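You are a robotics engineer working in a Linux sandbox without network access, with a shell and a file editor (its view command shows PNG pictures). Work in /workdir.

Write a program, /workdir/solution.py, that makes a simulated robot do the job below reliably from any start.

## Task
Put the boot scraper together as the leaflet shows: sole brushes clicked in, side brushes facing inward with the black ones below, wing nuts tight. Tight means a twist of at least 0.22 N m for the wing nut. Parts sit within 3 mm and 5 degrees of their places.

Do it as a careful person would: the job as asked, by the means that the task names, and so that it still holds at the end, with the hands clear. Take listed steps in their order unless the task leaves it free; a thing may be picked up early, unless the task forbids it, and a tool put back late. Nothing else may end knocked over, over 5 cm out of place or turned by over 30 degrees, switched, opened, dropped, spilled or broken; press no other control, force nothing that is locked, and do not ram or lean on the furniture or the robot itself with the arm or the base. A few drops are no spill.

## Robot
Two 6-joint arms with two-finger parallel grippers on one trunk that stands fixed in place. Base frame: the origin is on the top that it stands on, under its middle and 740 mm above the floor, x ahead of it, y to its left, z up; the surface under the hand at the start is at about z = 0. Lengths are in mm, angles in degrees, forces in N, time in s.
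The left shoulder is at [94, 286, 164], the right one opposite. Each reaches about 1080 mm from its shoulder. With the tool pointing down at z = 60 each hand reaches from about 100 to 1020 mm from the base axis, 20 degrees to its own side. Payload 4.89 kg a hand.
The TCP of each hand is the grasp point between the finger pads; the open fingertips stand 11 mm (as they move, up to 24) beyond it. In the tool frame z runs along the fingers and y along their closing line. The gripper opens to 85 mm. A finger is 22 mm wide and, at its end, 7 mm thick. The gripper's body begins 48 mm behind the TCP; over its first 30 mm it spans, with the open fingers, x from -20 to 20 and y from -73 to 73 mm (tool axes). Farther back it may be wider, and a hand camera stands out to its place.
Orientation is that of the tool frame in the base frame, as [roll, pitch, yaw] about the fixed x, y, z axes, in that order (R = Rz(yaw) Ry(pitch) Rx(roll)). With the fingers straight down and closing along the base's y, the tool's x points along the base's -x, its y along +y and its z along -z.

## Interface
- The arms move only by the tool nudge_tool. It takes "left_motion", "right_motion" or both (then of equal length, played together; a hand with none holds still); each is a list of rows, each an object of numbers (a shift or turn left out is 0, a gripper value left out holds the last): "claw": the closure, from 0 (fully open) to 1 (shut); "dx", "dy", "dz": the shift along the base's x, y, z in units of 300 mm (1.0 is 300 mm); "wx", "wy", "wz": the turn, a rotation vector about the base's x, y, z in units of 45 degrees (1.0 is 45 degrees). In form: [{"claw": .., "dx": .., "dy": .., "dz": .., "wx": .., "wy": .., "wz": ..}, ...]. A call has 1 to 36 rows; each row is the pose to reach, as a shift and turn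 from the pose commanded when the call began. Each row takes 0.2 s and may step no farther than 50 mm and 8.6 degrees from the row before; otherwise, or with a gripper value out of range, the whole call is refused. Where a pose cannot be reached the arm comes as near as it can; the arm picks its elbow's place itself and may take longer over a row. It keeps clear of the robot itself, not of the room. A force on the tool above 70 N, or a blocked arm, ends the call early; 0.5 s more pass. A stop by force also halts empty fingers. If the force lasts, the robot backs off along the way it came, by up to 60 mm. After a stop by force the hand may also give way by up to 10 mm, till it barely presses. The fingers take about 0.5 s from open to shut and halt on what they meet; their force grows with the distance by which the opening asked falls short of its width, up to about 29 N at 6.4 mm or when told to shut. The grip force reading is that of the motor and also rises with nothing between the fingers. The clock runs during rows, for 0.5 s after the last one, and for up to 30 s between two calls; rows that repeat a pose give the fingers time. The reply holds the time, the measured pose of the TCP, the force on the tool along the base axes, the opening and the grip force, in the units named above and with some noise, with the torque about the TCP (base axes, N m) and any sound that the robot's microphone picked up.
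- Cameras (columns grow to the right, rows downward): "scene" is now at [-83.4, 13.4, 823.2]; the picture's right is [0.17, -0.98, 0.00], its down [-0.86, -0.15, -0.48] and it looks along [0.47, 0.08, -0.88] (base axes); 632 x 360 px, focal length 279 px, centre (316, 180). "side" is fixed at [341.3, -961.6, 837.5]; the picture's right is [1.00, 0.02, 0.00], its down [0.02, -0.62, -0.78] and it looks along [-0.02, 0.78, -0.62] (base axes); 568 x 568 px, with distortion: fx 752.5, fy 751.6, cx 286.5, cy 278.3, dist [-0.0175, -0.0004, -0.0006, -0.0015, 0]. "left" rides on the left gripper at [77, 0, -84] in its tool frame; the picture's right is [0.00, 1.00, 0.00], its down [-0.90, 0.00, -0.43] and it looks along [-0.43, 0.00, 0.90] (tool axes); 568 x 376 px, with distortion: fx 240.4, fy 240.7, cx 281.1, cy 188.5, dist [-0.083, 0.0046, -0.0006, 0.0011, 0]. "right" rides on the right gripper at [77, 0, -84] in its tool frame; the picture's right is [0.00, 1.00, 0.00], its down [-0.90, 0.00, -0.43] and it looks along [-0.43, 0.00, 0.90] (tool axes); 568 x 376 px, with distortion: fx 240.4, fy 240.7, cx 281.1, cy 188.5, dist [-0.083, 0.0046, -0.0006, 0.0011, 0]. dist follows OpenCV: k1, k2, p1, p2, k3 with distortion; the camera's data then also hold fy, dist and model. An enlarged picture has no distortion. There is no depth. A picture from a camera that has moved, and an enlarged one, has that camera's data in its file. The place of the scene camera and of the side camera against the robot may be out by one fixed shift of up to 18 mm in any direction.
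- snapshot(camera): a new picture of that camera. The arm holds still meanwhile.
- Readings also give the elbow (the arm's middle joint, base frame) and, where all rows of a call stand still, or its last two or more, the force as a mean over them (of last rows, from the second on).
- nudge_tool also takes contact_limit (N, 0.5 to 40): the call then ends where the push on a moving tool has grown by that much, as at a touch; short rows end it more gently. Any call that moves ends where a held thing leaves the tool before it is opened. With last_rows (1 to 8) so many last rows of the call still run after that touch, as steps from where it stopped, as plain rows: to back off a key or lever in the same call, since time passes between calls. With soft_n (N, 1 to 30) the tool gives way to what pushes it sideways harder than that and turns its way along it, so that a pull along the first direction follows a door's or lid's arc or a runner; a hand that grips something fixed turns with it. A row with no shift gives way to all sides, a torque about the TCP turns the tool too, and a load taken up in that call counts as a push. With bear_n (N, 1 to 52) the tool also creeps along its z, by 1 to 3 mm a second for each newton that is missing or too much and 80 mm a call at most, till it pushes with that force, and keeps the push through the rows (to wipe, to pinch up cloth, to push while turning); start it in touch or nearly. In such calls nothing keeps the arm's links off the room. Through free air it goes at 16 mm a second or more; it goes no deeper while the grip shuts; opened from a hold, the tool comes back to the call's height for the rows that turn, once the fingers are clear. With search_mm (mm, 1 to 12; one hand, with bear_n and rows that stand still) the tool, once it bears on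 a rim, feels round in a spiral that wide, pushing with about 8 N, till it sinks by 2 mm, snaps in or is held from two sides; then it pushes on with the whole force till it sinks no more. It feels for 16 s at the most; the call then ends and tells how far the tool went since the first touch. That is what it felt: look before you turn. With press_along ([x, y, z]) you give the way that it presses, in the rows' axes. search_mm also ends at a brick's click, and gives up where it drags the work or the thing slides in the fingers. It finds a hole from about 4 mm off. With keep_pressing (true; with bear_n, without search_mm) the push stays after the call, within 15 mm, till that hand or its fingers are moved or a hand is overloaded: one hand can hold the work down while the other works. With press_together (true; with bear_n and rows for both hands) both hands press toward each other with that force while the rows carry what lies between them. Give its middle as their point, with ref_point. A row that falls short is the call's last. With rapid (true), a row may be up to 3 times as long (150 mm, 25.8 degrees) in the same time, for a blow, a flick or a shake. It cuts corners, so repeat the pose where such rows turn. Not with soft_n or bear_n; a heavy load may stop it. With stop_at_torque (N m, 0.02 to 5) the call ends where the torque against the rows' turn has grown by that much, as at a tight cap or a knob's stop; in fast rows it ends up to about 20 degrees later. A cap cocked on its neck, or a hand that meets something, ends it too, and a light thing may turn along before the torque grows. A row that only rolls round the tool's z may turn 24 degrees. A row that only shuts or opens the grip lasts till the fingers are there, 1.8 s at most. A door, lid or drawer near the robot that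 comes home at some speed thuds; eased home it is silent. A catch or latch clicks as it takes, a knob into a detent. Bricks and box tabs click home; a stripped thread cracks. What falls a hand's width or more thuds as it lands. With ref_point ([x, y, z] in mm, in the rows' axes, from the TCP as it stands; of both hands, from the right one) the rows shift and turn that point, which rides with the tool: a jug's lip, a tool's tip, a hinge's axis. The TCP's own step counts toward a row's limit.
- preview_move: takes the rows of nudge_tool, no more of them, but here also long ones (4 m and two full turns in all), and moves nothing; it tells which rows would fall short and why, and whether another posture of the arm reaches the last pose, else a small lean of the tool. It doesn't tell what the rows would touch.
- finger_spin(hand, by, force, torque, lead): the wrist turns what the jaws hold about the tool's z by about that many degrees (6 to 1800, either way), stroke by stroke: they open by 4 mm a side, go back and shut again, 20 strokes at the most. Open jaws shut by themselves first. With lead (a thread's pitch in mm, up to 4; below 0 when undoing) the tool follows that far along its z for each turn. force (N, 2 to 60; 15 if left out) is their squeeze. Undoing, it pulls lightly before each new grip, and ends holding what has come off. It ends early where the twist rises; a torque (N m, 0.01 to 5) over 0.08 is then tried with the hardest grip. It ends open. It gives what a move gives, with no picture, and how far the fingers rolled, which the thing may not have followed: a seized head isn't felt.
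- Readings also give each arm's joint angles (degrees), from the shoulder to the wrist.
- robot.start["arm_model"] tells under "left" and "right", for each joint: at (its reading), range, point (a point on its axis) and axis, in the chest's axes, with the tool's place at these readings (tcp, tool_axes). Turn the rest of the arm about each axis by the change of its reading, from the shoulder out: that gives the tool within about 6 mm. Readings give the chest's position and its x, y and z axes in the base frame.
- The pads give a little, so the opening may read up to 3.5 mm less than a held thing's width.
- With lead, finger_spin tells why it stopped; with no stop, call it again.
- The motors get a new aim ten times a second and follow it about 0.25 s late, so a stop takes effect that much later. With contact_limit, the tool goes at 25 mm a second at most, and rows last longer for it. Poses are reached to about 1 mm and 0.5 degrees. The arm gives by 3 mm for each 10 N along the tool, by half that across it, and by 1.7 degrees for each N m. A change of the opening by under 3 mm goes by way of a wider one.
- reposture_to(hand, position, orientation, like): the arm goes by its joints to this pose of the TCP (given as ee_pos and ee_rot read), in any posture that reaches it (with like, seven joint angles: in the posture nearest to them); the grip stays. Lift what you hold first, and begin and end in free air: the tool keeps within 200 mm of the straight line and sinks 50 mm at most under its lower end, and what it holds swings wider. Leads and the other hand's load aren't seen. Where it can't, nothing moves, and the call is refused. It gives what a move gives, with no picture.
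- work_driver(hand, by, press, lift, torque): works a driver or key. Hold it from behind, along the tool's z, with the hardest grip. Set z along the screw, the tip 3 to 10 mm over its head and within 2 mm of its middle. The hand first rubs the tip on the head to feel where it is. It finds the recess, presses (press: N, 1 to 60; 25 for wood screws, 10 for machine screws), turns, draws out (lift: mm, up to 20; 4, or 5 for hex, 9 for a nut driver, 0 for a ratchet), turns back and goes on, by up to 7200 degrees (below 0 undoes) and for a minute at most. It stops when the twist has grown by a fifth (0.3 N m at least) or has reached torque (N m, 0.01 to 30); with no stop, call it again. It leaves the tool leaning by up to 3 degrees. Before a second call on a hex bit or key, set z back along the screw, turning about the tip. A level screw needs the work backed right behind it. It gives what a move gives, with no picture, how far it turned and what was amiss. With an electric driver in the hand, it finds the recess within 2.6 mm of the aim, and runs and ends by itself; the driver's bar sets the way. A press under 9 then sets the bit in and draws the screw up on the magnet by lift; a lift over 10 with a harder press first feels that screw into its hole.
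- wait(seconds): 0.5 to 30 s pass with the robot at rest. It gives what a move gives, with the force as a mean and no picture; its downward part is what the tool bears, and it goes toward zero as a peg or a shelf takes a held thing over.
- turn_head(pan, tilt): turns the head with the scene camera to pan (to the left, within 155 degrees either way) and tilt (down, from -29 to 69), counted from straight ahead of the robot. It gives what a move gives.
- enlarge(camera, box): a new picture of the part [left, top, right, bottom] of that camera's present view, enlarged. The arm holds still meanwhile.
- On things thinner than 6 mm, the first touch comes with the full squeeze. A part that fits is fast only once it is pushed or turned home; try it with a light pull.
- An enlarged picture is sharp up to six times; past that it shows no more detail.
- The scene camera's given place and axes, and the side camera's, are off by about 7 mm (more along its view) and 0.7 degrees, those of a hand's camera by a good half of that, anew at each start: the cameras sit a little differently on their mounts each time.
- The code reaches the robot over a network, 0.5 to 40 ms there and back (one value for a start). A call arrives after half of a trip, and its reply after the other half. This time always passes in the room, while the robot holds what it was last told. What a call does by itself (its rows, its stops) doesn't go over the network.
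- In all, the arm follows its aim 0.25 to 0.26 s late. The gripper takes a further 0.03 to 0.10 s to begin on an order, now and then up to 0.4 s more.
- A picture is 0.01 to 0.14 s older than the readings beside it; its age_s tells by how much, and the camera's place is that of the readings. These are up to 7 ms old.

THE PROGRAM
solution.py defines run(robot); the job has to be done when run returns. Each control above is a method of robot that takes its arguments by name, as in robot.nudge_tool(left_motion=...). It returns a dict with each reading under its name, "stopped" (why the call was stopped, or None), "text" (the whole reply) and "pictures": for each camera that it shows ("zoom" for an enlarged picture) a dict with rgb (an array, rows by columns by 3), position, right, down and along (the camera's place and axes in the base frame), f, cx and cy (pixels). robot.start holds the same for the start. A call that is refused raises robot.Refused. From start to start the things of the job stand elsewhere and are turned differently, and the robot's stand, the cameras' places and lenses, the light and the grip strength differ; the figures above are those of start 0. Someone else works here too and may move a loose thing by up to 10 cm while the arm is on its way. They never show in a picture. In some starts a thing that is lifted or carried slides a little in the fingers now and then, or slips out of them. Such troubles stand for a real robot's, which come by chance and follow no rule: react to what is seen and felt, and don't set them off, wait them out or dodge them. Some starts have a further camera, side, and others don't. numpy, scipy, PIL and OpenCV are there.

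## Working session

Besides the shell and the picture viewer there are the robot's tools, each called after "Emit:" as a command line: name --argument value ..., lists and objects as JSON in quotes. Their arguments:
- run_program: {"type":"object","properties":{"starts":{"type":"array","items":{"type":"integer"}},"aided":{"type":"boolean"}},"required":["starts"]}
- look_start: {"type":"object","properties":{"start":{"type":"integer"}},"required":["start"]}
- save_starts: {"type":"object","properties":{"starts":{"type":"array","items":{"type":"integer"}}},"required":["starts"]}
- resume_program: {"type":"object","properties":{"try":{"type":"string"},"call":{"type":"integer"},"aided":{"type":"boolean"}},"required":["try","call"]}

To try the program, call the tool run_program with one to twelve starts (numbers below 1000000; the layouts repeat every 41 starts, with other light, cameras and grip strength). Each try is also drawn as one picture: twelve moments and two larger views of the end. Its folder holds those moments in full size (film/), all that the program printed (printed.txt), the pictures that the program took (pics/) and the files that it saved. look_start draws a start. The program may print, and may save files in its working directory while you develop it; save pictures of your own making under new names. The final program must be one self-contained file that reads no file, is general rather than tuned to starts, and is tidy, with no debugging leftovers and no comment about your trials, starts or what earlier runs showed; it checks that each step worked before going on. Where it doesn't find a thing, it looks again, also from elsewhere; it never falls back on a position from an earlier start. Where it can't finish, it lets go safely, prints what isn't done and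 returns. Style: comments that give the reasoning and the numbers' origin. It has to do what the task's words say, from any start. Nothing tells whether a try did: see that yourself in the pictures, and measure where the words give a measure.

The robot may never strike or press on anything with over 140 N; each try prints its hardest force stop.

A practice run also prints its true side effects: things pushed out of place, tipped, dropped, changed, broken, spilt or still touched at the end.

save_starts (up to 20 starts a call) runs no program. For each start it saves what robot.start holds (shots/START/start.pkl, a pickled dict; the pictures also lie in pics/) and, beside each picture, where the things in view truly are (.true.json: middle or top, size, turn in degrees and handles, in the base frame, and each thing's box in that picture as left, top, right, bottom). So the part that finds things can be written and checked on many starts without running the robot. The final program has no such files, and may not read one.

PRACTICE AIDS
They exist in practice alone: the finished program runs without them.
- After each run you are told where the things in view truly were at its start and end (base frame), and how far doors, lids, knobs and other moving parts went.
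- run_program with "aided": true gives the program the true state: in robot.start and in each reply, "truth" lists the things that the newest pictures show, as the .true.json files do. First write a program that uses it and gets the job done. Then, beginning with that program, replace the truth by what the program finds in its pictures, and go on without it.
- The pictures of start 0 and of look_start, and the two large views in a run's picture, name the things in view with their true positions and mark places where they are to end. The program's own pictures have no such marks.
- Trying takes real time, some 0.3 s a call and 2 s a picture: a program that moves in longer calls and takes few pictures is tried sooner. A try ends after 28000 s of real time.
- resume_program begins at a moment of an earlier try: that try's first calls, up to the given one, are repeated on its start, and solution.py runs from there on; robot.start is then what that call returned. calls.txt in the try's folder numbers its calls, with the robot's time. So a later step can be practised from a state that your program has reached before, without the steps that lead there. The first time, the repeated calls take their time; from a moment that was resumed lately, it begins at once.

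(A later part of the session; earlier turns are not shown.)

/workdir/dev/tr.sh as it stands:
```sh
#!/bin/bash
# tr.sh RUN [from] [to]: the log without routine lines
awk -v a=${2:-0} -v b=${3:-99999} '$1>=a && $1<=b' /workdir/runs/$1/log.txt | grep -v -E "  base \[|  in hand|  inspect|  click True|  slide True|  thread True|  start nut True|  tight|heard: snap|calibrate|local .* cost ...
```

Emit:
run_program --starts '[258,271,1050,873,94,3,100,847,68,969]' --aided true

```text
start 258: the program ran to its end; ended at 368 s after 248 calls; force stops 0; side effects: none; picture: runs/041_start258/film.png
truly, at the start (base frame, mm): scraper base middle [302.0, 278.0, 50.0], turned -91.0 degrees; scraper bar middle [477.0, 243.0, 21.0], turned 103.0 degrees; stiff side brush middle [317.0, 472.0, 13.0], turned -89.0 degrees; soft side brush middle [323.0, 544.0, 13.0], turned -90.0 degrees; stiff side brush middle [322.0, 16.0, 13.0], turned 87.0 degrees; soft side brush middle [276.0, 101.0, 13.0], turned 92.0 degrees; spacer sleeve middle [386.0, 677.0, 14.0], turned -46.0 degrees; spacer sleeve middle [607.0, 527.0, 14.0], turned -129.0 degrees; spacer sleeve middle [433.0, 120.0, 14.0], turned -176.0 degrees; spacer sleeve middle [519.0, -5.0, 14.0], turned 133.0 degrees; sole brush middle [366.0, 616.0, 18.0], turned -101.0 degrees; sole brush middle [312.0, -86.0, 18.0], turned -94.0 degrees; wing nut middle [253.0, 696.0, 10.0], turned -96.0 degrees; wing nut middle [521.0, 622.0, 10.0], turned 8.0 degrees; wing nut middle [615.0, 8.0, 10.0], turned -172.0 degrees; wing nut middle [449.0, -61.0, 10.0], turned 81.0 degrees
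truly, at the end (base frame, mm): scraper base middle [313.0, 239.0, 50.0], turned -98.0 degrees; scraper bar middle [477.0, 243.0, 21.0], turned 103.0 degrees; stiff side brush middle [317.0, 472.0, 13.0], turned -89.0 degrees; soft side brush middle [323.0, 544.0, 13.0], turned -90.0 degrees; stiff side brush middle [322.0, 16.0, 13.0], turned 87.0 degrees; soft side brush middle [471.0, 452.0, 13.0], turned -180.0 degrees; spacer sleeve middle [386.0, 677.0, 14.0], turned -46.0 degrees; spacer sleeve middle [607.0, 527.0, 14.0], turned -129.0 degrees; spacer sleeve middle [433.0, 120.0, 14.0], turned -176.0 degrees; spacer sleeve middle [519.0, -5.0, 14.0], turned 133.0 degrees; sole brush middle [337.0, 267.0, 31.0], turned -98.0 degrees; sole brush middle [312.0, -86.0, 18.0], turned -94.0 degrees; wing nut middle [253.0, 696.0, 10.0], turned -96.0 degrees; wing nut middle [521.0, 622.0, 10.0], turned 8.0 degrees; wing nut middle [615.0, 8.0, 10.0], turned -172.0 degrees; wing nut middle [449.0, -61.0, 10.0], turned 81.0 degrees
dev limit

start 271: the program ran to its end; ended at 641 s after 382 calls; force stops 1, the hardest at 70 N; side effects: none; picture: runs/041_start271/film.png
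truly, at the start (base frame, mm): scraper base middle [286.0, 471.0, 50.0], turned -2.0 degrees; scraper bar middle [460.0, 400.0, 21.0], turned 75.0 degrees; stiff side brush middle [286.0, 635.0, 13.0], turned -103.0 degrees; soft side brush middle [395.0, 745.0, 13.0], turned -90.0 degrees; stiff side brush middle [296.0, 223.0, 13.0], turned 92.0 degrees; soft side brush middle [211.0, 307.0, 13.0], turned 96.0 degrees; spacer sleeve middle [259.0, 812.0, 14.0], turned 161.0 degrees; spacer sleeve middle [399.0, 654.0, 14.0], turned 71.0 degrees; spacer sleeve middle [401.0, 45.0, 14.0], turned -166.0 degrees; spacer sleeve middle [429.0, 98.0, 14.0], turned -39.0 degrees; sole brush middle [144.0, 817.0, 18.0], turned -10.0 degrees; sole brush middle [194.0, 122.0, 18.0], turned -90.0 degrees; wing nut middle [421.0, 889.0, 10.0], turned -68.0 degrees; wing nut middle [524.0, 772.0, 10.0], turned 68.0 degrees; wing nut middle [435.0, 254.0, 10.0], turned -151.0 degrees; wing nut middle [541.0, 184.0, 10.0], turned 52.0 degrees
truly, at the end (base frame, mm): scraper base middle [382.0, 434.0, 50.0], turned 0.0 degrees; scraper bar middle [494.0, 631.0, 21.0], turned 90.0 degrees; stiff side brush middle [286.0, 635.0, 13.0], turned -103.0 degrees; soft side brush middle [395.0, 745.0, 13.0], turned -90.0 degrees; stiff side brush middle [296.0, 223.0, 13.0], turned 92.0 degrees; soft side brush middle [620.0, 131.0, 13.0], turned -45.0 degrees; spacer sleeve middle [259.0, 812.0, 14.0], turned 161.0 degrees; spacer sleeve middle [399.0, 654.0, 14.0], turned 71.0 degrees; spacer sleeve middle [401.0, 45.0, 14.0], turned -166.0 degrees; spacer sleeve middle [429.0, 98.0, 14.0], turned -39.0 degrees; sole brush middle [351.0, 454.0, 31.0], turned 1.0 degrees; sole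 brush middle [194.0, 122.0, 18.0], turned -90.0 degrees; wing nut middle [421.0, 889.0, 10.0], turned -68.0 degrees; wing nut middle [524.0, 772.0, 10.0], turned 68.0 degrees; wing nut middle [435.0, 254.0, 10.0], turned -151.0 degrees; wing nut middle [541.0, 184.0, 10.0], turned 52.0 degrees
dev limit

start 1050: the program ran to its end; ended at 410 s after 254 calls; force stops 0; side effects: none; picture: runs/041_start1050/film.png
truly, at the start (base frame, mm): scraper base middle [286.0, 471.0, 50.0], turned -2.0 degrees; scraper bar middle [460.0, 400.0, 21.0], turned 75.0 degrees; stiff side brush middle [286.0, 635.0, 13.0], turned -103.0 degrees; soft side brush middle [395.0, 745.0, 13.0], turned -90.0 degrees; stiff side brush middle [296.0, 223.0, 13.0], turned 92.0 degrees; soft side brush middle [211.0, 307.0, 13.0], turned 96.0 degrees; spacer sleeve middle [259.0, 812.0, 14.0], turned 161.0 degrees; spacer sleeve middle [399.0, 654.0, 14.0], turned 71.0 degrees; spacer sleeve middle [401.0, 45.0, 14.0], turned -166.0 degrees; spacer sleeve middle [429.0, 98.0, 14.0], turned -39.0 degrees; sole brush middle [144.0, 817.0, 18.0], turned -10.0 degrees; sole brush middle [194.0, 122.0, 18.0], turned -90.0 degrees; wing nut middle [421.0, 889.0, 10.0], turned -68.0 degrees; wing nut middle [524.0, 772.0, 10.0], turned 68.0 degrees; wing nut middle [435.0, 254.0, 10.0], turned -151.0 degrees; wing nut middle [541.0, 184.0, 10.0], turned 52.0 degrees
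truly, at the end (base frame, mm): scraper base middle [378.0, 434.0, 50.0], turned -1.0 degrees; scraper bar middle [495.0, 631.0, 21.0], turned 90.0 degrees; stiff side brush middle [286.0, 635.0, 13.0], turned -103.0 degrees; soft side brush middle [395.0, 745.0, 13.0], turned -90.0 degrees; stiff side brush middle [296.0, 223.0, 13.0], turned 92.0 degrees; soft side brush middle [619.0, 132.0, 13.0], turned -44.0 degrees; spacer sleeve middle [259.0, 812.0, 14.0], turned 161.0 degrees; spacer sleeve middle [399.0, 654.0, 14.0], turned 71.0 degrees; spacer sleeve middle [401.0, 45.0, 14.0], turned -166.0 degrees; spacer sleeve middle [429.0, 98.0, 14.0], turned -39.0 degrees; sole brush middle [348.0, 454.0, 31.0], turned -1.0 degrees; sole brush middle [194.0, 122.0, 18.0], turned -90.0 degrees; wing nut middle [421.0, 889.0, 10.0], turned -68.0 degrees; wing nut middle [524.0, 772.0, 10.0], turned 68.0 degrees; wing nut middle [435.0, 254.0, 10.0], turned -151.0 degrees; wing nut middle [541.0, 184.0, 10.0], turned 52.0 degrees
dev limit

start 873: the program ran to its end; ended at 306 s after 214 calls; force stops 0; side effects: none; picture: runs/041_start873/film.png
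truly, at the start (base frame, mm): scraper base middle [302.0, 278.0, 50.0], turned -91.0 degrees; scraper bar middle [477.0, 243.0, 21.0], turned 103.0 degrees; stiff side brush middle [317.0, 472.0, 13.0], turned -89.0 degrees; soft side brush middle [323.0, 544.0, 13.0], turned -90.0 degrees; stiff side brush middle [322.0, 16.0, 13.0], turned 87.0 degrees; soft side brush middle [276.0, 101.0, 13.0], turned 92.0 degrees; spacer sleeve middle [386.0, 677.0, 14.0], turned -46.0 degrees; spacer sleeve middle [607.0, 527.0, 14.0], turned -129.0 degrees; spacer sleeve middle [433.0, 120.0, 14.0], turned -176.0 degrees; spacer sleeve middle [519.0, -5.0, 14.0], turned 133.0 degrees; sole brush middle [366.0, 616.0, 18.0], turned -101.0 degrees; sole brush middle [312.0, -86.0, 18.0], turned -94.0 degrees; wing nut middle [253.0, 696.0, 10.0], turned -96.0 degrees; wing nut middle [521.0, 622.0, 10.0], turned 8.0 degrees; wing nut middle [615.0, 8.0, 10.0], turned -172.0 degrees; wing nut middle [449.0, -61.0, 10.0], turned 81.0 degrees
truly, at the end (base frame, mm): scraper base middle [318.0, 228.0, 50.0], turned -101.0 degrees; scraper bar middle [477.0, 243.0, 21.0], turned 103.0 degrees; stiff side brush middle [317.0, 472.0, 13.0], turned -89.0 degrees; soft side brush middle [323.0, 544.0, 13.0], turned -90.0 degrees; stiff side brush middle [322.0, 16.0, 13.0], turned 87.0 degrees; soft side brush middle [172.0, 6.0, 13.0], turned -180.0 degrees; spacer sleeve middle [386.0, 677.0, 14.0], turned -46.0 degrees; spacer sleeve middle [607.0, 527.0, 14.0], turned -129.0 degrees; spacer sleeve middle [433.0, 120.0, 14.0], turned -176.0 degrees; spacer sleeve middle [519.0, -5.0, 14.0], turned 133.0 degrees; sole brush middle [344.0, 254.0, 31.0], turned -101.0 degrees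; sole brush middle [312.0, -86.0, 18.0], turned -94.0 degrees; wing nut middle [253.0, 696.0, 10.0], turned -96.0 degrees; wing nut middle [521.0, 622.0, 10.0], turned 8.0 degrees; wing nut middle [615.0, 8.0, 10.0], turned -172.0 degrees; wing nut middle [449.0, -61.0, 10.0], turned 81.0 degrees
dev limit

start 94: the program ran to its end; ended at 351 s after 246 calls; force stops 0; side effects: none; picture: runs/041_start94/film.png
truly, at the start (base frame, mm): scraper base middle [302.0, 278.0, 50.0], turned -91.0 degrees; scraper bar middle [477.0, 243.0, 21.0], turned 103.0 degrees; stiff side brush middle [317.0, 472.0, 13.0], turned -89.0 degrees; soft side brush middle [323.0, 544.0, 13.0], turned -90.0 degrees; stiff side brush middle [322.0, 16.0, 13.0], turned 87.0 degrees; soft side brush middle [276.0, 101.0, 13.0], turned 92.0 degrees; spacer sleeve middle [386.0, 677.0, 14.0], turned -46.0 degrees; spacer sleeve middle [607.0, 527.0, 14.0], turned -129.0 degrees; spacer sleeve middle [433.0, 120.0, 14.0], turned -176.0 degrees; spacer sleeve middle [519.0, -5.0, 14.0], turned 133.0 degrees; sole brush middle [366.0, 616.0, 18.0], turned -101.0 degrees; sole brush middle [312.0, -86.0, 18.0], turned -94.0 degrees; wing nut middle [253.0, 696.0, 10.0], turned -96.0 degrees; wing nut middle [521.0, 622.0, 10.0], turned 8.0 degrees; wing nut middle [615.0, 8.0, 10.0], turned -172.0 degrees; wing nut middle [449.0, -61.0, 10.0], turned 81.0 degrees
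truly, at the end (base frame, mm): scraper base middle [317.0, 226.0, 50.0], turned -100.0 degrees; scraper bar middle [477.0, 243.0, 21.0], turned 103.0 degrees; stiff side brush middle [317.0, 472.0, 13.0], turned -89.0 degrees; soft side brush middle [323.0, 544.0, 13.0], turned -90.0 degrees; stiff side brush middle [322.0, 16.0, 13.0], turned 87.0 degrees; soft side brush middle [171.0, 6.0, 13.0], turned 180.0 degrees; spacer sleeve middle [386.0, 677.0, 14.0], turned -46.0 degrees; spacer sleeve middle [607.0, 527.0, 14.0], turned -129.0 degrees; spacer sleeve middle [433.0, 120.0, 14.0], turned -176.0 degrees; spacer sleeve middle [519.0, -5.0, 14.0], turned 133.0 degrees; sole brush middle [342.0, 254.0, 31.0], turned -100.0 degrees; sole brush middle [312.0, -86.0, 18.0], turned -94.0 degrees; wing nut middle [253.0, 696.0, 10.0], turned -96.0 degrees; wing nut middle [521.0, 622.0, 10.0], turned 8.0 degrees; wing nut middle [615.0, 8.0, 10.0], turned -172.0 degrees; wing nut middle [449.0, -61.0, 10.0], turned 81.0 degrees
dev limit

start 3: the program ran to its end; ended at 408 s after 236 calls; force stops 0; side effects: none; picture: runs/041_start3/film.png
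truly, at the start (base frame, mm): scraper base middle [309.0, 378.0, 50.0], turned -88.0 degrees; scraper bar middle [463.0, 461.0, 21.0], turned -72.0 degrees; stiff side brush middle [275.0, 558.0, 13.0], turned -92.0 degrees; soft side brush middle [364.0, 650.0, 13.0], turned -101.0 degrees; stiff side brush middle [383.0, 103.0, 13.0], turned -91.0 degrees; soft side brush middle [228.0, 185.0, 13.0], turned 85.0 degrees; spacer sleeve middle [255.0, 781.0, 14.0], turned 41.0 degrees; spacer sleeve middle [232.0, 717.0, 14.0], turned 131.0 degrees; spacer sleeve middle [361.0, 163.0, 14.0], turned 44.0 degrees; spacer sleeve middle [506.0, 94.0, 14.0], turned -9.0 degrees; sole brush middle [423.0, 776.0, 18.0], turned -68.0 degrees; sole brush middle [347.0, 29.0, 18.0], turned -101.0 degrees; wing nut middle [494.0, 581.0, 10.0], turned -108.0 degrees; wing nut middle [123.0, 612.0, 10.0], turned -24.0 degrees; wing nut middle [400.0, 214.0, 10.0], turned 106.0 degrees; wing nut middle [634.0, 100.0, 10.0], turned -83.0 degrees
truly, at the end (base frame, mm): scraper base middle [357.0, 313.0, 50.0], turned -88.0 degrees; scraper bar middle [463.0, 461.0, 21.0], turned -72.0 degrees; stiff side brush middle [275.0, 558.0, 13.0], turned -92.0 degrees; soft side brush middle [364.0, 650.0, 13.0], turned -101.0 degrees; stiff side brush middle [383.0, 103.0, 13.0], turned -91.0 degrees; soft side brush middle [195.0, 157.0, 13.0], turned -135.0 degrees; spacer sleeve middle [255.0, 781.0, 14.0], turned 41.0 degrees; spacer sleeve middle [232.0, 717.0, 14.0], turned 131.0 degrees; spacer sleeve middle [361.0, 163.0, 14.0], turned 44.0 degrees; spacer sleeve middle [506.0, 94.0, 14.0], turned -9.0 degrees; sole brush middle [376.0, 345.0, 31.0], turned -88.0 degrees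; sole brush middle [347.0, 29.0, 18.0], turned -101.0 degrees; wing nut middle [494.0, 581.0, 10.0], turned -108.0 degrees; wing nut middle [123.0, 612.0, 10.0], turned -24.0 degrees; wing nut middle [173.0, 281.0, 10.0], turned 0.0 degrees; wing nut middle [634.0, 100.0, 10.0], turned -83.0 degrees
dev limit

start 100: the program ran to its end; ended at 443 s after 260 calls; force stops 0; side effects: none; picture: runs/041_start100/film.png
truly, at the start (base frame, mm): scraper base middle [285.0, 388.0, 50.0], turned -96.0 degrees; scraper bar middle [442.0, 369.0, 21.0], turned -84.0 degrees; stiff side brush middle [209.0, 599.0, 13.0], turned -105.0 degrees; soft side brush middle [553.0, 717.0, 13.0], turned 132.0 degrees; stiff side brush middle [321.0, 120.0, 13.0], turned 83.0 degrees; soft side brush middle [336.0, 203.0, 13.0], turned 87.0 degrees; spacer sleeve middle [432.0, 268.0, 14.0], turned 149.0 degrees; spacer sleeve middle [322.0, 571.0, 14.0], turned -121.0 degrees; spacer sleeve middle [432.0, 575.0, 14.0], turned 95.0 degrees; spacer sleeve middle [505.0, 72.0, 14.0], turned -117.0 degrees; sole brush middle [255.0, 687.0, 18.0], turned -83.0 degrees; sole brush middle [234.0, 10.0, 18.0], turned -91.0 degrees; wing nut middle [424.0, 690.0, 10.0], turned 177.0 degrees; wing nut middle [325.0, 800.0, 10.0], turned 104.0 degrees; wing nut middle [463.0, 54.0, 10.0], turned -107.0 degrees; wing nut middle [461.0, 122.0, 10.0], turned -140.0 degrees
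truly, at the end (base frame, mm): scraper base middle [362.0, 435.0, 50.0], turned -111.0 degrees; scraper bar middle [496.0, 331.0, 21.0], turned -90.0 degrees; stiff side brush middle [170.0, 155.0, 13.0], turned -180.0 degrees; soft side brush middle [553.0, 717.0, 13.0], turned 132.0 degrees; stiff side brush middle [321.0, 120.0, 13.0], turned 83.0 degrees; soft side brush middle [336.0, 203.0, 13.0], turned 87.0 degrees; spacer sleeve middle [432.0, 268.0, 14.0], turned 149.0 degrees; spacer sleeve middle [370.0, 631.0, 14.0], turned -112.0 degrees; spacer sleeve middle [432.0, 575.0, 14.0], turned 95.0 degrees; spacer sleeve middle [505.0, 72.0, 14.0], turned -117.0 degrees; sole brush middle [392.0, 457.0, 31.0], turned -111.0 degrees; sole brush middle [234.0, 10.0, 18.0], turned -91.0 degrees; wing nut middle [424.0, 690.0, 10.0], turned 177.0 degrees; wing nut middle [325.0, 800.0, 10.0], turned 104.0 degrees; wing nut middle [463.0, 54.0, 10.0], turned -107.0 degrees; wing nut middle [461.0, 122.0, 10.0], turned -140.0 degrees
dev limit

start 847: the program ran to its end; ended at 492 s after 271 calls; force stops 0; side effects: none; picture: runs/041_start847/film.png
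truly, at the start (base frame, mm): scraper base middle [278.0, 383.0, 50.0], turned -95.0 degrees; scraper bar middle [451.0, 356.0, 21.0], turned -65.0 degrees; stiff side brush middle [244.0, 560.0, 13.0], turned -91.0 degrees; soft side brush middle [634.0, 738.0, 13.0], turned 122.0 degrees; stiff side brush middle [318.0, 97.0, 13.0], turned 87.0 degrees; soft side brush middle [268.0, 186.0, 13.0], turned -97.0 degrees; spacer sleeve middle [440.0, 575.0, 14.0], turned 146.0 degrees; spacer sleeve middle [391.0, 590.0, 14.0], turned 133.0 degrees; spacer sleeve middle [476.0, 267.0, 14.0], turned -71.0 degrees; spacer sleeve middle [420.0, 229.0, 14.0], turned 30.0 degrees; sole brush middle [176.0, 688.0, 18.0], turned -127.0 degrees; sole brush middle [352.0, 14.0, 18.0], turned -88.0 degrees; wing nut middle [464.0, 532.0, 10.0], turned 3.0 degrees; wing nut middle [445.0, 677.0, 10.0], turned -9.0 degrees; wing nut middle [450.0, 96.0, 10.0], turned -165.0 degrees; wing nut middle [558.0, 89.0, 10.0], turned -124.0 degrees
truly, at the end (base frame, mm): scraper base middle [331.0, 277.0, 50.0], turned -95.0 degrees; scraper bar middle [494.0, 380.0, 21.0], turned -90.0 degrees; stiff side brush middle [244.0, 560.0, 13.0], turned -91.0 degrees; soft side brush middle [634.0, 738.0, 13.0], turned 122.0 degrees; stiff side brush middle [318.0, 97.0, 13.0], turned 87.0 degrees; soft side brush middle [319.0, 706.0, 13.0], turned -180.0 degrees; spacer sleeve middle [440.0, 575.0, 14.0], turned 146.0 degrees; spacer sleeve middle [391.0, 590.0, 14.0], turned 133.0 degrees; spacer sleeve middle [476.0, 267.0, 14.0], turned -71.0 degrees; spacer sleeve middle [445.0, 482.0, 14.0], turned 29.0 degrees; sole brush middle [354.0, 306.0, 31.0], turned -94.0 degrees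; sole brush middle [352.0, 14.0, 18.0], turned -88.0 degrees; wing nut middle [464.0, 532.0, 10.0], turned 3.0 degrees; wing nut middle [445.0, 677.0, 10.0], turned -9.0 degrees; wing nut middle [450.0, 96.0, 10.0], turned -165.0 degrees; wing nut middle [558.0, 89.0, 10.0], turned -124.0 degrees
dev limit

start 68: the program ran to its end; ended at 484 s after 267 calls; force stops 0; side effects: none; picture: runs/041_start68/film.png
truly, at the start (base frame, mm): scraper base middle [278.0, 383.0, 50.0], turned -95.0 degrees; scraper bar middle [451.0, 356.0, 21.0], turned -65.0 degrees; stiff side brush middle [244.0, 560.0, 13.0], turned -91.0 degrees; soft side brush middle [634.0, 738.0, 13.0], turned 122.0 degrees; stiff side brush middle [318.0, 97.0, 13.0], turned 87.0 degrees; soft side brush middle [268.0, 186.0, 13.0], turned -97.0 degrees; spacer sleeve middle [440.0, 575.0, 14.0], turned 146.0 degrees; spacer sleeve middle [391.0, 590.0, 14.0], turned 133.0 degrees; spacer sleeve middle [476.0, 267.0, 14.0], turned -71.0 degrees; spacer sleeve middle [420.0, 229.0, 14.0], turned 30.0 degrees; sole brush middle [176.0, 688.0, 18.0], turned -127.0 degrees; sole brush middle [352.0, 14.0, 18.0], turned -88.0 degrees; wing nut middle [464.0, 532.0, 10.0], turned 3.0 degrees; wing nut middle [445.0, 677.0, 10.0], turned -9.0 degrees; wing nut middle [450.0, 96.0, 10.0], turned -165.0 degrees; wing nut middle [558.0, 89.0, 10.0], turned -124.0 degrees
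truly, at the end (base frame, mm): scraper base middle [333.0, 276.0, 50.0], turned -95.0 degrees; scraper bar middle [495.0, 381.0, 21.0], turned -90.0 degrees; stiff side brush middle [244.0, 560.0, 13.0], turned -91.0 degrees; soft side brush middle [634.0, 738.0, 13.0], turned 122.0 degrees; stiff side brush middle [318.0, 97.0, 13.0], turned 87.0 degrees; soft side brush middle [319.0, 706.0, 13.0], turned 180.0 degrees; spacer sleeve middle [440.0, 575.0, 14.0], turned 146.0 degrees; spacer sleeve middle [391.0, 590.0, 14.0], turned 133.0 degrees; spacer sleeve middle [476.0, 267.0, 14.0], turned -71.0 degrees; spacer sleeve middle [445.0, 481.0, 14.0], turned 69.0 degrees; sole brush middle [355.0, 305.0, 31.0], turned -95.0 degrees; sole brush middle [352.0, 14.0, 18.0], turned -88.0 degrees; wing nut middle [464.0, 532.0, 10.0], turned 3.0 degrees; wing nut middle [445.0, 677.0, 10.0], turned -9.0 degrees; wing nut middle [450.0, 96.0, 10.0], turned -165.0 degrees; wing nut middle [558.0, 89.0, 10.0], turned -124.0 degrees
dev limit

start 969: the program ran to its end; ended at 288 s after 211 calls; force stops 0; side effects: none; picture: runs/041_start969/film.png
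truly, at the start (base frame, mm): scraper base middle [265.0, 573.0, 50.0], turned 168.0 degrees; scraper bar middle [473.0, 636.0, 21.0], turned -93.0 degrees; stiff side brush middle [354.0, 760.0, 13.0], turned -89.0 degrees; soft side brush middle [178.0, 857.0, 13.0], turned -78.0 degrees; stiff side brush middle [314.0, 314.0, 13.0], turned 91.0 degrees; soft side brush middle [239.0, 394.0, 13.0], turned 89.0 degrees; spacer sleeve middle [637.0, 903.0, 14.0], turned -166.0 degrees; spacer sleeve middle [476.0, 945.0, 14.0], turned -96.0 degrees; spacer sleeve middle [375.0, 392.0, 14.0], turned 141.0 degrees; spacer sleeve middle [468.0, 376.0, 14.0], turned -80.0 degrees; sole brush middle [267.0, 981.0, 18.0], turned 108.0 degrees; sole brush middle [267.0, 226.0, 18.0], turned 101.0 degrees; wing nut middle [542.0, 916.0, 10.0], turned -62.0 degrees; wing nut middle [582.0, 812.0, 10.0], turned 154.0 degrees; wing nut middle [560.0, 295.0, 10.0], turned 146.0 degrees; wing nut middle [456.0, 200.0, 10.0], turned 166.0 degrees
truly, at the end (base frame, mm): scraper base middle [364.0, 623.0, 50.0], turned -176.0 degrees; scraper bar middle [370.0, 856.0, 21.0], turned -180.0 degrees; stiff side brush middle [354.0, 760.0, 13.0], turned -89.0 degrees; soft side brush middle [178.0, 857.0, 13.0], turned -78.0 degrees; stiff side brush middle [314.0, 314.0, 13.0], turned 91.0 degrees; soft side brush middle [239.0, 394.0, 13.0], turned 89.0 degrees; spacer sleeve middle [637.0, 903.0, 14.0], turned -166.0 degrees; spacer sleeve middle [476.0, 945.0, 14.0], turned -96.0 degrees; spacer sleeve middle [375.0, 392.0, 14.0], turned 141.0 degrees; spacer sleeve middle [468.0, 376.0, 14.0], turned -80.0 degrees; sole brush middle [267.0, 981.0, 18.0], turned 108.0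 degrees; sole brush middle [397.0, 606.0, 31.0], turned -176.0 degrees; wing nut middle [542.0, 916.0, 10.0], turned -62.0 degrees; wing nut middle [582.0, 812.0, 10.0], turned 154.0 degrees; wing nut middle [560.0, 295.0, 10.0], turned 146.0 degrees; wing nut middle [456.0, 200.0, 10.0], turned 166.0 degrees
dev limit
```

```bash
cd /workdir; W=170 dev/tr.sh 041_start271 | grep -v " fit \[" | head -70
```

```text
 4 7 first base base (284 478 z0 y178) 0.80 t-e [ 1.6 -6.8] dz 0.0 yaw -0.2 tilt 0
 78 81 survey [736. 936.] 17 [] 15
 78 81 PULL [286.1 470.2] 357.94
 78 81 plan [ 95. -35.] [ 92.5 -37.9] left 75 -> [378.6 432.2] 357.94
 78 81 PICK left scraper (459 398 z0 y76) 1.00 o 30 cost 34.94
 92 138 PUT scraper (495 631 z0 y90) 1.00
 92 138 pulled [286.1 470.2] 357.94
 92 138 PULL [286.1 470.2] 357.94
 92 138 plan [ 95. -35.] [ 92.5 -37.9] left 75 -> [378.6 432.2] 357.94
 92 138 PICK left yellow s (211 308 z0 y7) 0.78 o 65 cost 62.55
 103 169 ! [] stopped in row 14 (left hand): the held thing left the tool; the commanded pose is now the measured one
 104 170 T pick_up : the yellow side brush has slipped out of the fingers
 106 173 search yellow side brush [210.5 303.1]
 114 181 round [210.5 303.1] 120 ['*yellow s (208 328 z0 y6) 0.90 t-e [ 0.3 -1.7] dz 0.0 yaw -0.2 tilt 3']
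 114 181 known ['yellow s (393 745 z0 y180) 0.83', '*yellow s (208 328 z0 y6) 0.90']
 114 181 CLOSE *yellow s (208 328 z0 y6) 0.90
 122 203 round [207.5 327.7] 45 ['*yellow s (207 327 z0 y6) 0.93 t-e [ 1.2 -1.3] dz 0.0 yaw -0.3 tilt 3']
 122 203 PULL [286.1 470.2] 357.94
 122 203 plan [ 95. -35.] [ 92.5 -37.9] left 75 -> [378.6 432.2] 357.94
 122 203 PICK right yellow s (207 327 z0 y6) 0.93 o 69 cost 88.64
 140 259 PUT *yellow s (620 131 z0 y225) 1.00
 140 259 pulled [286.1 470.2] 357.94
 140 259 CLOSE *yellow s (620 131 z0 y225) 1.00
 149 271 round [620. 131.] 45 ['*yellow s (621 131 z0 y225) 0.88 t-e [ 0.6 -0.3] dz 0.0 yaw 0.0 tilt 0']
 149 271 PULL [286.1 470.2] 357.94
 149 271 plan [ 95. -35.] [ 92.5 -37.9] left 75 -> [378.6 432.2] 357.94
 173 316 ! [] stopped in row 3 (left hand): the force on the tool passed its limit at 70 N (the readings are from after the stop); the commanded pose is now the measured 
 179 320 pulled [363.5 439.5] 360.05
 179 320 PULL [363.5 439.5] 360.05
 179 320 plan [ 95. -35.] [18.8 -6.9] left 75 -> [382.3 432.6] 360.05
 199 346 pulled [382.3 433.2] 360.55
 271 417 survey [736. 936.] 15 [] 15
 271 417 PICK left sole bru (146 817 z0 y80) 0.98 o 52 cost 0
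 281 452 ! [] stopped in row 14 (left hand): the held thing left the tool; the commanded pose is now the measured one
 282 453 T pick_up : the sole brush has slipped out of the fingers
 284 456 search sole brush [143.9 816.6]
 292 466 round [143.9 816.6] 120 ['*sole bru (143 817 z0 y80) 0.92 t-e [-0. 0.2] dz 0.0 yaw -0.3 tilt 0']
 292 466 known ['sole bru (195 120 z0 y2) 0.94', '*sole bru (143 817 z0 y80) 0.92']
 292 466 CLOSE *sole bru (143 817 z0 y80) 0.92
 300 479 round [143.2 817. ] 45 ['*sole bru (143 818 z0 y80) 0.93 t-e [-1.2 0.2] dz 0.0 yaw -0.3 tilt 0']
 300 479 PICK left sole bru (143 818 z0 y80) 0.93 o 52 cost 0
 309 503 ! ['heard: thud'] None
 310 504 ! [] stopped in row 3 (left hand): the held thing left the tool; the commanded pose is now the measured one
 310 504 T locate_base : the sole brush has slipped out of the fingers
 310 504 search sole brush [352. 454.6]
 319 514 round [352. 454.6] 120 ['*sole bru (351 449 z18 y91) 1.00 t-e [-2.9 0.3] dz -1.0 yaw -0.5 tilt 3']
 319 514 known ['sole bru (195 120 z0 y2) 0.94', '*sole bru (351 449 z18 y91) 1.00']
 319 514 CLOSE *sole bru (351 449 z18 y91) 1.00
 327 529 round [351.2 448.9] 45 ['*sole bru (351 448 z18 y91) 1.00 t-e [-2.3 -0. ] dz -1.0 yaw -0.5 tilt 3']
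 340 554 press False sole brush (-31, 21)
 340 554 PICK left *sole bru (351 448 z18 y91) 1.00 o 52 cost 22.83
 353 592 PUT *sole bru (470 156 z0 y135) 1.00
 353 592 CLOSE *sole bru (470 156 z0 y135) 1.00
 361 600 round [470. 156.] 45 ['*sole bru (472 156 z0 y135) 0.90 t-e [-1. 0.9] dz 0.0 yaw 0.4 tilt 0']
 361 600 PICK left sole bru (472 156 z0 y135) 0.90 o 52 cost 0
 382 641 FITTED sole brush (-31, 21)
 382 641 ENOUGH
 382 641 END cpu 136.11 real 901.75 pics 167
```

```bash
cd /workdir; for s in 873 3 258 100; do echo == $s; W=150 dev/tr.sh 041_start$s | grep -v " fit \[\|round\|CLOSE" | head -24; done; grep -c TROUBLE runs/041*/log.txt
```

```text
== 873
 0 0 big heel
 3 2 first base base (297 282 z0 y89) 0.71 t-e [ 4.7 -3.9] dz 0.0 yaw -0.3 tilt 0
 65 65 survey [740. 736.] 15 [] 15
 65 65 PULL [300.7 278.4] 269.05
 65 65 plan [95. 65.] [ 3.6 -59.9] right 0 -> [319.1 227.1] 260.52
 65 65 PICK right yellow s (276 101 z0 y2) 0.85 o 63 cost 59.08
 80 131 PUT *yellow s (170 6 z0 y90) 1.00
 80 131 pulled [300.7 278.4] 269.05
 88 139 PULL [300.7 278.4] 269.05
 88 139 plan [95. 65.] [ 3.6 -59.9] right 0 -> [319.1 227.1] 260.52
 110 177 pulled [316.7 227.8] 259.18
 186 246 survey [740. 736.] 16 [] 15
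 186 246 PICK left sole bru (368 617 z0 y170) 0.89 o 43 cost 24.18
 214 306 FITTED sole brush (-31, 21)
 214 306 ENOUGH
 214 306 END cpu 74.25 real 521.07 pics 120
== 3
 0 0 big heel
 3 2 first base base (308 378 z0 y93) 0.85 t-e [1.5 0.1] dz 0.0 yaw -0.6 tilt 0
 58 60 survey [744. 836.] 15 [] 14
 58 60 PULL [308.5 377.8] 272.42
 58 60 plan [95. 65.] [ 47.9 -64.1] right 30 -> [356.4 313.8] 272.42
 58 60 PICK right yellow s (228 186 z0 y355) 0.87 o 66 cost 30
 73 128 PUT yellow s (195 156 z0 y135) 1.00
 73 128 pulled [308.5 377.8] 272.42
 73 128 PULL [308.5 377.8] 272.42
 73 128 plan [95. 65.] [ 47.9 -64.1] right 30 -> [356.4 313.8] 272.42
 73 128 PICK right wing nut (399 213 z0 y106) 1.00 o 48 cost 154.32
 81 148 ! [] stopped in row 2 (right hand): the held thing left the tool; the commanded pose is now the measured one
 81 148 T pick_up : the wing nut has slipped out of the fingers
 83 152 search wing nut [399.9 214.4]
 93 165 known ['wing nut (494 586 z0 y70) 1.00', 'wing nut (634 99 z0 y97) 0.99', 'wing nut (123 607 z0 y157) 0.71', '*wing nut (401 214 z0 y151) 0.94
 101 181 PULL [308.5 377.8] 272.42
 101 181 plan [95. 65.] [ 47.9 -64.1] right 30 -> [356.4 313.8] 272.42
 101 181 PICK right wing nut (400 214 z0 y150) 0.98 o 48 cost 154.32
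 119 231 PUT *wing nut (170 281 z0 y0) 1.00
 119 231 pulled [308.5 377.8] 272.42
 128 244 PULL [308.5 377.8] 272.42
 128 244 plan [95. 65.] [ 47.9 -64.1] right 30 -> [356.4 313.8] 272.42
 147 280 pulled [356. 313.4] 271.84
 215 353 survey [740. 836.] 16 [('blac', 276, 558, 0.44)] 15
== 258
 3 2 first base base (299 281 z0 y89) 0.77 t-e [ 2.5 -3.1] dz 0.0 yaw -0.4 tilt 0
 109 144 survey [736. 732.] 17 [] 15
 109 144 PULL [300.5 278.3] 269.11
 109 144 plan [95. 65.] [ 2.7 -44.9] left 0 -> [314.7 240.1] 262.50
 109 144 PICK left yellow s (276 102 z0 y3) 0.84 o 69 cost 56.64
 123 200 PUT *yellow s (470 452 z0 y90) 1.00
 123 200 pulled [300.5 278.3] 269.11
 131 209 PULL [300.5 278.3] 269.11
 131 209 plan [95. 65.] [ 2.7 -44.9] left 0 -> [314.7 240.1] 262.50
 151 247 pulled [311.8 239.2] 261.81
 225 312 survey [736. 736.] 14 [] 15
 225 312 PICK left sole bru (364 618 z0 y169) 0.88 o 43 cost 17.98
 248 368 FITTED sole brush (-31, 21)
 248 368 ENOUGH
 248 368 END cpu 77.97 real 583.40 pics 145
== 100
 3 2 first base base (289 388 z0 y85) 0.75 t-e [-3.9 -0.5] dz 0.0 yaw -1.3 tilt 0
 77 77 survey [736. 836.] 15 [] 15
 77 77 PULL [284. 388.6] 264.24
 77 77 plan [-95. 65.] [94.1 34. ] left 105 -> [359.7 441.2] 251.17
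 77 77 PICK left black si (209 598 z0 y165) 0.76 o 66 cost 12
 92 143 PUT black si (170 156 z0 y90) 1.00
 92 143 pulled [284. 388.6] 264.24
 92 143 PULL [284. 388.6] 264.24
 92 143 plan [-95. 65.] [94.1 34. ] left 105 -> [359.7 441.2] 251.17
 92 143 PICK left scraper (441 369 z0 y96) 1.00 o 40 cost 30.79
 106 213 PUT *scraper (495 331 z0 y90) 1.00
 106 213 pulled [284. 388.6] 264.24
 114 222 PULL [284. 388.6] 264.24
 114 222 plan [-95. 65.] [94.1 34. ] left 105 -> [359.7 441.2] 251.17
 114 222 PICK left sleeve (321 570 z0 y0) 1.00 o 36 cost 82.94
 128 268 PUT *sleeve (370 631 z0 y0) 1.00
 128 268 pulled [284. 388.6] 264.24
 136 276 PULL [284. 388.6] 264.24
 136 276 plan [-95. 65.] [94.1 34. ] left 105 -> [359.7 441.2] 251.17
 160 318 pulled [360.3 435.6] 248.85
 233 385 survey [736. 836.] 15 [] 15
 233 385 PICK left sole bru (255 688 z0 y6) 0.97 o 52 cost 0
 260 443 FITTED sole brush (-31, 21)
 260 443 ENOUGH
runs/041_start100/log.txt:0
runs/041_start1050/log.txt:1
runs/041_start258/log.txt:1
runs/041_start271/log.txt:3
runs/041_start3/log.txt:1
runs/041_start68/log.txt:0
runs/041_start847/log.txt:0
runs/041_start873/log.txt:0
runs/041_start94/log.txt:1
runs/041_start969/log.txt:0
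```

```bash
cd /workdir; awk '$1>=158 && $1<=176' runs/041_start271/all.txt | cut -c1-260; awk '$1>=166 && $1<=174' runs/041_start271/calls.txt;  echo; grep -B3 -A1 TROUBLE runs/041_start258/all.txt runs/041_start94/all.txt | cut -c1-220; grep -h "force on the tool passed" runs/03[2-9]*/log.txt runs/041*/log.txt | cut -c1-80
```

```text
   158 290.6 l r1  [378.8, 432.2, 131.0] [179.7, 0.4, -104.8] F [0.0, -0.1, -0.1] M [0.0, -0.02, 0.01] w 29.5  
   159 291.4 l r1  [379.7, 431.6, 129.8] [-179.9, 0.0, -104.8] F [-1.1, 0.3, -0.1] M [0.0, 0.01, 0.02] w 29.5  
   160 294.6 l r10 {'contact_limit': 7.0} [380.5, 431.9, 76.6] [-179.9, 0.0, -105.3] F [0.3, -0.1, 0.4] M [-0.01, 0.02, 0.02] w 29.5  
   161 295.3 l r1  [380.5, 431.9, 76.7] [-179.9, 0.0, -105.3] F [-0.3, 0.0, -0.5] M [0.01, -0.02, -0.01] w 29.5  
   162 296.0 l r1  [380.5, 431.9, 76.7] [-179.9, 0.0, -104.8] F [0.2, 0.4, 0.0] M [-0.02, 0.01, 0.04] w 29.5  
   163 296.8 l r1  [379.8, 433.0, 76.5] [-179.9, -0.1, -104.8] F [0.1, -0.7, 0.1] M [-0.02, -0.03, 0.03] w 29.5  
   164 297.5 l r1  [379.5, 431.3, 76.4] [179.7, 0.3, -105.4] F [-0.2, 0.0, -0.1] M [0.01, -0.02, 0.0] w 29.5  
   165 298.2 l r1  [379.0, 432.9, 76.2] [-179.8, -0.2, -104.6] F [0.5, -0.6, -0.6] M [0.0, 0.01, 0.0] w 29.5  
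   166 298.9 l r1  [380.2, 431.2, 76.2] [179.5, -0.2, -105.2] F [0.8, 0.4, -0.3] M [0.01, -0.01, 0.01] w 29.5  
   167 299.7 l r1  [379.4, 432.0, 76.1] [179.9, 0.2, -105.2] F [-0.1, 0.1, 0.1] M [0.0, 0.03, 0.04] w 29.5  
   168 300.6 l r1  [380.2, 432.1, 76.5] [-179.8, -0.2, -105.1] F [0.5, 0.3, 0.9] M [0.04, 0.02, -0.03] w 7.4  
   169 301.9 l r4 {'bear_n': 7, 'press_along': [0, 0, 1]} [380.2, 432.1, 76.5] [-179.8, -0.2, -105.1] F [0.1, 0.9, -6.1] M [-0.05, -0.02, 0.02] w 7.4  
   170 306.4 l r20 {'bear_n': 7, 'press_along': [0, 0, 1]} [401.6, 421.9, 86.1] [179.3, -0.1, -105.0] F [-18.6, 4.0, -2.1] M [0.07, 0.21, 0.05] w 7.4  
   171 311.0 l r20 {'bear_n': 7, 'press_along': [0, 0, 1]} [428.8, 411.1, 98.5] [179.0, -0.1, -105.0] F [-19.9, 6.0, -3.7] M [0.06, 0.29, 0.02] w 7.4  
   172 315.5 l r20 {'bear_n': 7, 'press_along': [0, 0, 1]} [457.2, 399.7, 100.6] [179.1, -0.2, -104.8] F [-17.8, 6.0, -6.5] M [0.41, 0.3, 0.15] w 7.4  
   173 316.5 l r11 {'bear_n': 7, 'press_along': [0, 0, 1]} [457.9, 399.9, 93.2] [179.0, 0.1, -104.6] F [-4.2, -0.5, 0.2] M [-0.14, -0.16, 0.1] w 7.4 stopped in row 3 (left hand): the force on the tool passed its limit at 70 N (the readings are from after the  
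 173   316    ! [] stopped in row 3 (left hand): the force on the tool passed its limit at 70 N (the readings are from after the stop); the commanded pose is now the measured one
   174 317.4 l r1  [458.2, 399.9, 93.3] [178.5, 0.2, -104.6] F [-0.1, -0.2, 0.4] M [0.02, 0.03, -0.01] w 30.3  
   175 320.3 l r12  [457.1, 400.3, 179.7] [178.5, 0.2, -104.6] F [-0.1, -0.3, 0.0] M [0.03, 0.0, 0.0] w 30.3  
166 298.9 s nudge_tool
167 299.7 s nudge_tool
168 300.6 s nudge_tool
169 301.9 s nudge_tool
170 306.4 s nudge_tool
171 311.0 s nudge_tool
172 315.5 s nudge_tool
173 316.5 s nudge_tool
174 317.4 s nudge_tool

runs/041_start258/all.txt-   27 47.5 r r7  [577.9, -214.4, 320.0] [-180.0, -13.1, 179.8] F [-0.3, 0.1, -0.1] M [-0.02, 0.02, -0.02] w 85.1  
runs/041_start258/all.txt-   30 50.8 r r8  [281.9, -214.0, 321.4] [-180.0, -12.8, -179.7] F [-0.3, 0.1, 0.0] M [0.0, -0.02, -0.01] w 85.1  
runs/041_start258/all.txt-   33 56.6 r r20  [340.7, 221.7, 207.1] [-179.2, 0.1, 86.0] F [0.2, -0.4, 0.8] M [0.0, -0.01, -0.02] w 85.1  
runs/041_start258/all.txt:  33    57 TROUBLE in calibrate : the right arm was held up on its way
runs/041_start258/all.txt-   34 60.6 r r16  [310.7, -318.0, 619.7] [179.5, 0.3, 179.8] F [-0.3, -0.2, 0.9] M [-0.02, -0.02, 0.05] w 85.1  
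--
runs/041_start94/all.txt-   51 63.4 r r10  [334.0, 183.0, 259.3] [-179.9, 10.0, -150.0] F [0.4, 0.6, -0.1] M [-0.05, -0.03, 0.02] w 85.1  
runs/041_start94/all.txt-   57 65.8 r r4  [333.5, 183.1, 200.4] [-175.0, -1.6, -124.8] F [0.9, 0.2, 0.3] M [-0.03, 0.0, 0.01] w 85.1  
runs/041_start94/all.txt-   58 66.8 r r11  [351.1, 225.5, 194.6] [-176.3, -7.3, -113.4] F [-0.5, 0.6, 0.0] M [-0.02, 0.01, -0.02] w 85.1  
runs/041_start94/all.txt:  58    67 TROUBLE in calibrate : the right arm was held up on its way
runs/041_start94/all.txt-   59 71.8 r r20  [495.8, 371.6, 286.6] [163.0, -15.7, 122.0] F [-0.7, 0.5, 0.1] M [-0.03, -0.06, 0.02] w 85.1  
 280   526    ! [] stopped in row 1 (left hand): the force on the tool passed it
 137   222    ! [] stopped in row 4 (left hand): the force on the tool passed it
 173   316    ! [] stopped in row 3 (left hand): the force on the tool passed it
```

```bash
cd /workdir; for s in 1050 847 68 969 100 3; do echo == $s; grep "bear_n': 7" runs/041_start$s/all.txt | cut -c1-200 | sed "s/{.*}//"; done
```

```text
== 1050
   143 262.9 l r4  [379.8, 431.2, 77.4] [179.9, 0.0, -104.9] F [1.0, 1.5, -7.2] M [0.01, 0.03, -0.03] w 7.7  
   144 267.4 l r20  [402.1, 421.7, 82.5] [179.2, 0.1, -104.7] F [-18.9, 6.8, -5.1] M [0.07, 0.0, 0.01] w 7.7  
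   145 271.9 l r20  [429.6, 409.8, 89.9] [179.1, 0.0, -104.7] F [-20.4, 6.2, -3.6] M [0.02, 0.1, 0.03] w 7.7  
   146 276.4 l r20  [457.8, 398.4, 96.1] [179.0, -0.1, -104.7] F [-16.8, 6.1, -5.9] M [-0.04, 0.19, 0.07] w 7.7  
   147 279.1 l r11  [472.2, 392.7, 96.6] [179.0, 0.1, -104.8] F [-19.5, 5.9, -6.5] M [0.11, 0.25, 0.15] w 7.7  
== 847
   163 340.4 l r4  [334.4, 282.7, 76.4] [-179.8, 0.0, -150.0] F [3.2, -4.1, -5.9] M [-0.1, -0.08, -0.02] w 7.3  
   164 344.9 l r20  [344.0, 262.2, 77.0] [179.4, -0.2, -150.0] F [-10.3, 13.3, -8.2] M [0.08, 0.0, -0.04] w 7.3  
   165 349.4 l r20  [359.2, 235.9, 76.5] [179.4, -0.1, -150.1] F [-8.9, 12.7, -9.0] M [0.1, 0.03, -0.02] w 7.3  
   166 353.9 l r20  [372.9, 210.6, 77.0] [179.4, -0.2, -150.1] F [-10.1, 15.4, -9.0] M [0.11, -0.03, -0.05] w 7.3  
   167 358.5 l r20  [387.9, 184.3, 77.4] [179.4, -0.1, -150.1] F [-10.0, 15.3, -6.9] M [0.09, 0.02, -0.09] w 7.3  
   168 360.0 l r5  [391.2, 178.5, 76.9] [179.4, -0.1, -150.1] F [-11.2, 15.7, -5.8] M [0.07, -0.09, -0.06] w 7.3  
== 68
   158 331.9 l r4  [333.9, 282.6, 76.6] [179.8, 0.1, -149.7] F [0.9, -1.0, -7.2] M [-0.05, -0.02, 0.05] w 7.5  
   159 336.4 l r20  [344.9, 261.6, 76.4] [179.4, 0.0, -149.8] F [-10.1, 16.1, -7.0] M [0.04, -0.17, 0.02] w 7.5  
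   160 341.0 l r20  [359.5, 235.8, 75.9] [179.4, 0.1, -149.9] F [-10.5, 16.1, -8.2] M [0.03, -0.09, -0.09] w 7.5  
   161 345.5 l r20  [374.2, 209.1, 76.1] [179.4, 0.1, -149.9] F [-9.8, 12.3, -6.2] M [0.12, -0.05, 0.01] w 7.5  
   162 350.0 l r20  [388.4, 184.2, 76.0] [179.4, 0.1, -149.9] F [-10.6, 15.0, -8.1] M [-0.04, -0.01, -0.06] w 7.5  
   163 351.6 l r5  [392.0, 177.7, 76.0] [179.4, 0.1, -149.9] F [-9.6, 14.8, -7.9] M [0.03, -0.04, -0.01] w 7.5  
== 969
   102 142.9 l r4  [365.5, 588.1, 76.4] [-179.7, 0.0, 134.7] F [-0.5, -3.6, -5.8] M [0.01, 0.03, -0.04] w 7.5  
   103 147.4 l r20  [383.5, 603.1, 79.5] [-179.4, -0.5, 134.9] F [-16.5, -9.6, -5.8] M [0.07, 0.16, 0.1] w 7.5  
   104 151.9 l r20  [407.6, 621.3, 82.1] [-179.4, -0.5, 135.0] F [-16.5, -9.5, -7.3] M [0.09, 0.06, 0.11] w 7.5  
   105 156.4 l r20  [431.6, 639.2, 85.4] [-179.3, -0.4, 134.9] F [-13.9, -11.6, -6.6] M [0.03, 0.17, 0.11] w 7.5  
   106 160.9 l r20  [455.4, 657.8, 87.4] [-179.3, -0.3, 135.0] F [-15.1, -11.7, -4.9] M [0.0, 0.06, 0.07] w 7.5  
   107 162.4 l r5  [461.3, 661.9, 87.8] [-179.3, -0.3, 135.0] F [-15.9, -11.0, -5.7] M [0.02, 0.08, 0.09] w 7.5  
== 100
   147 297.0 l r4  [358.6, 476.5, 76.9] [-179.9, 0.1, -74.9] F [1.3, 2.0, -6.3] M [0.01, -0.08, -0.01] w 7.5  
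   148 301.6 l r20  [381.2, 482.8, 78.5] [179.4, -0.3, -74.9] F [-15.9, -10.9, -6.5] M [-0.09, 0.08, -0.01] w 7.5  
   149 306.1 l r20  [409.4, 493.1, 81.9] [179.4, -0.2, -75.0] F [-16.4, -10.4, -5.7] M [-0.14, 0.12, -0.03] w 7.5  
   150 310.6 l r20  [437.6, 504.3, 88.3] [179.4, -0.1, -75.1] F [-16.1, -10.3, -5.5] M [-0.04, 0.12, -0.13] w 7.5  
   151 313.3 l r11  [453.6, 509.4, 93.6] [179.2, -0.1, -75.2] F [-19.1, -8.2, -4.3] M [-0.17, 0.21, -0.22] w 7.5  
== 3
   138 262.8 r r4  [377.0, 285.6, 76.2] [179.9, 0.1, -150.1] F [-1.8, 4.5, -4.9] M [0.04, 0.08, 0.0] w 7.3  
   139 267.3 r r20  [389.7, 265.6, 76.8] [179.6, -0.4, -149.7] F [-12.4, 12.3, -7.5] M [0.05, 0.11, 0.02] w 7.3  
   140 271.9 r r20  [408.2, 241.6, 77.3] [179.5, -0.3, -149.6] F [-12.5, 12.5, -7.3] M [0.11, 0.12, 0.05] w 7.3  
   141 276.0 r r18  [424.3, 220.4, 77.4] [179.5, -0.3, -149.6] F [-13.0, 14.9, -5.8] M [0.09, 0.17, 0.0] w 7.3  
```

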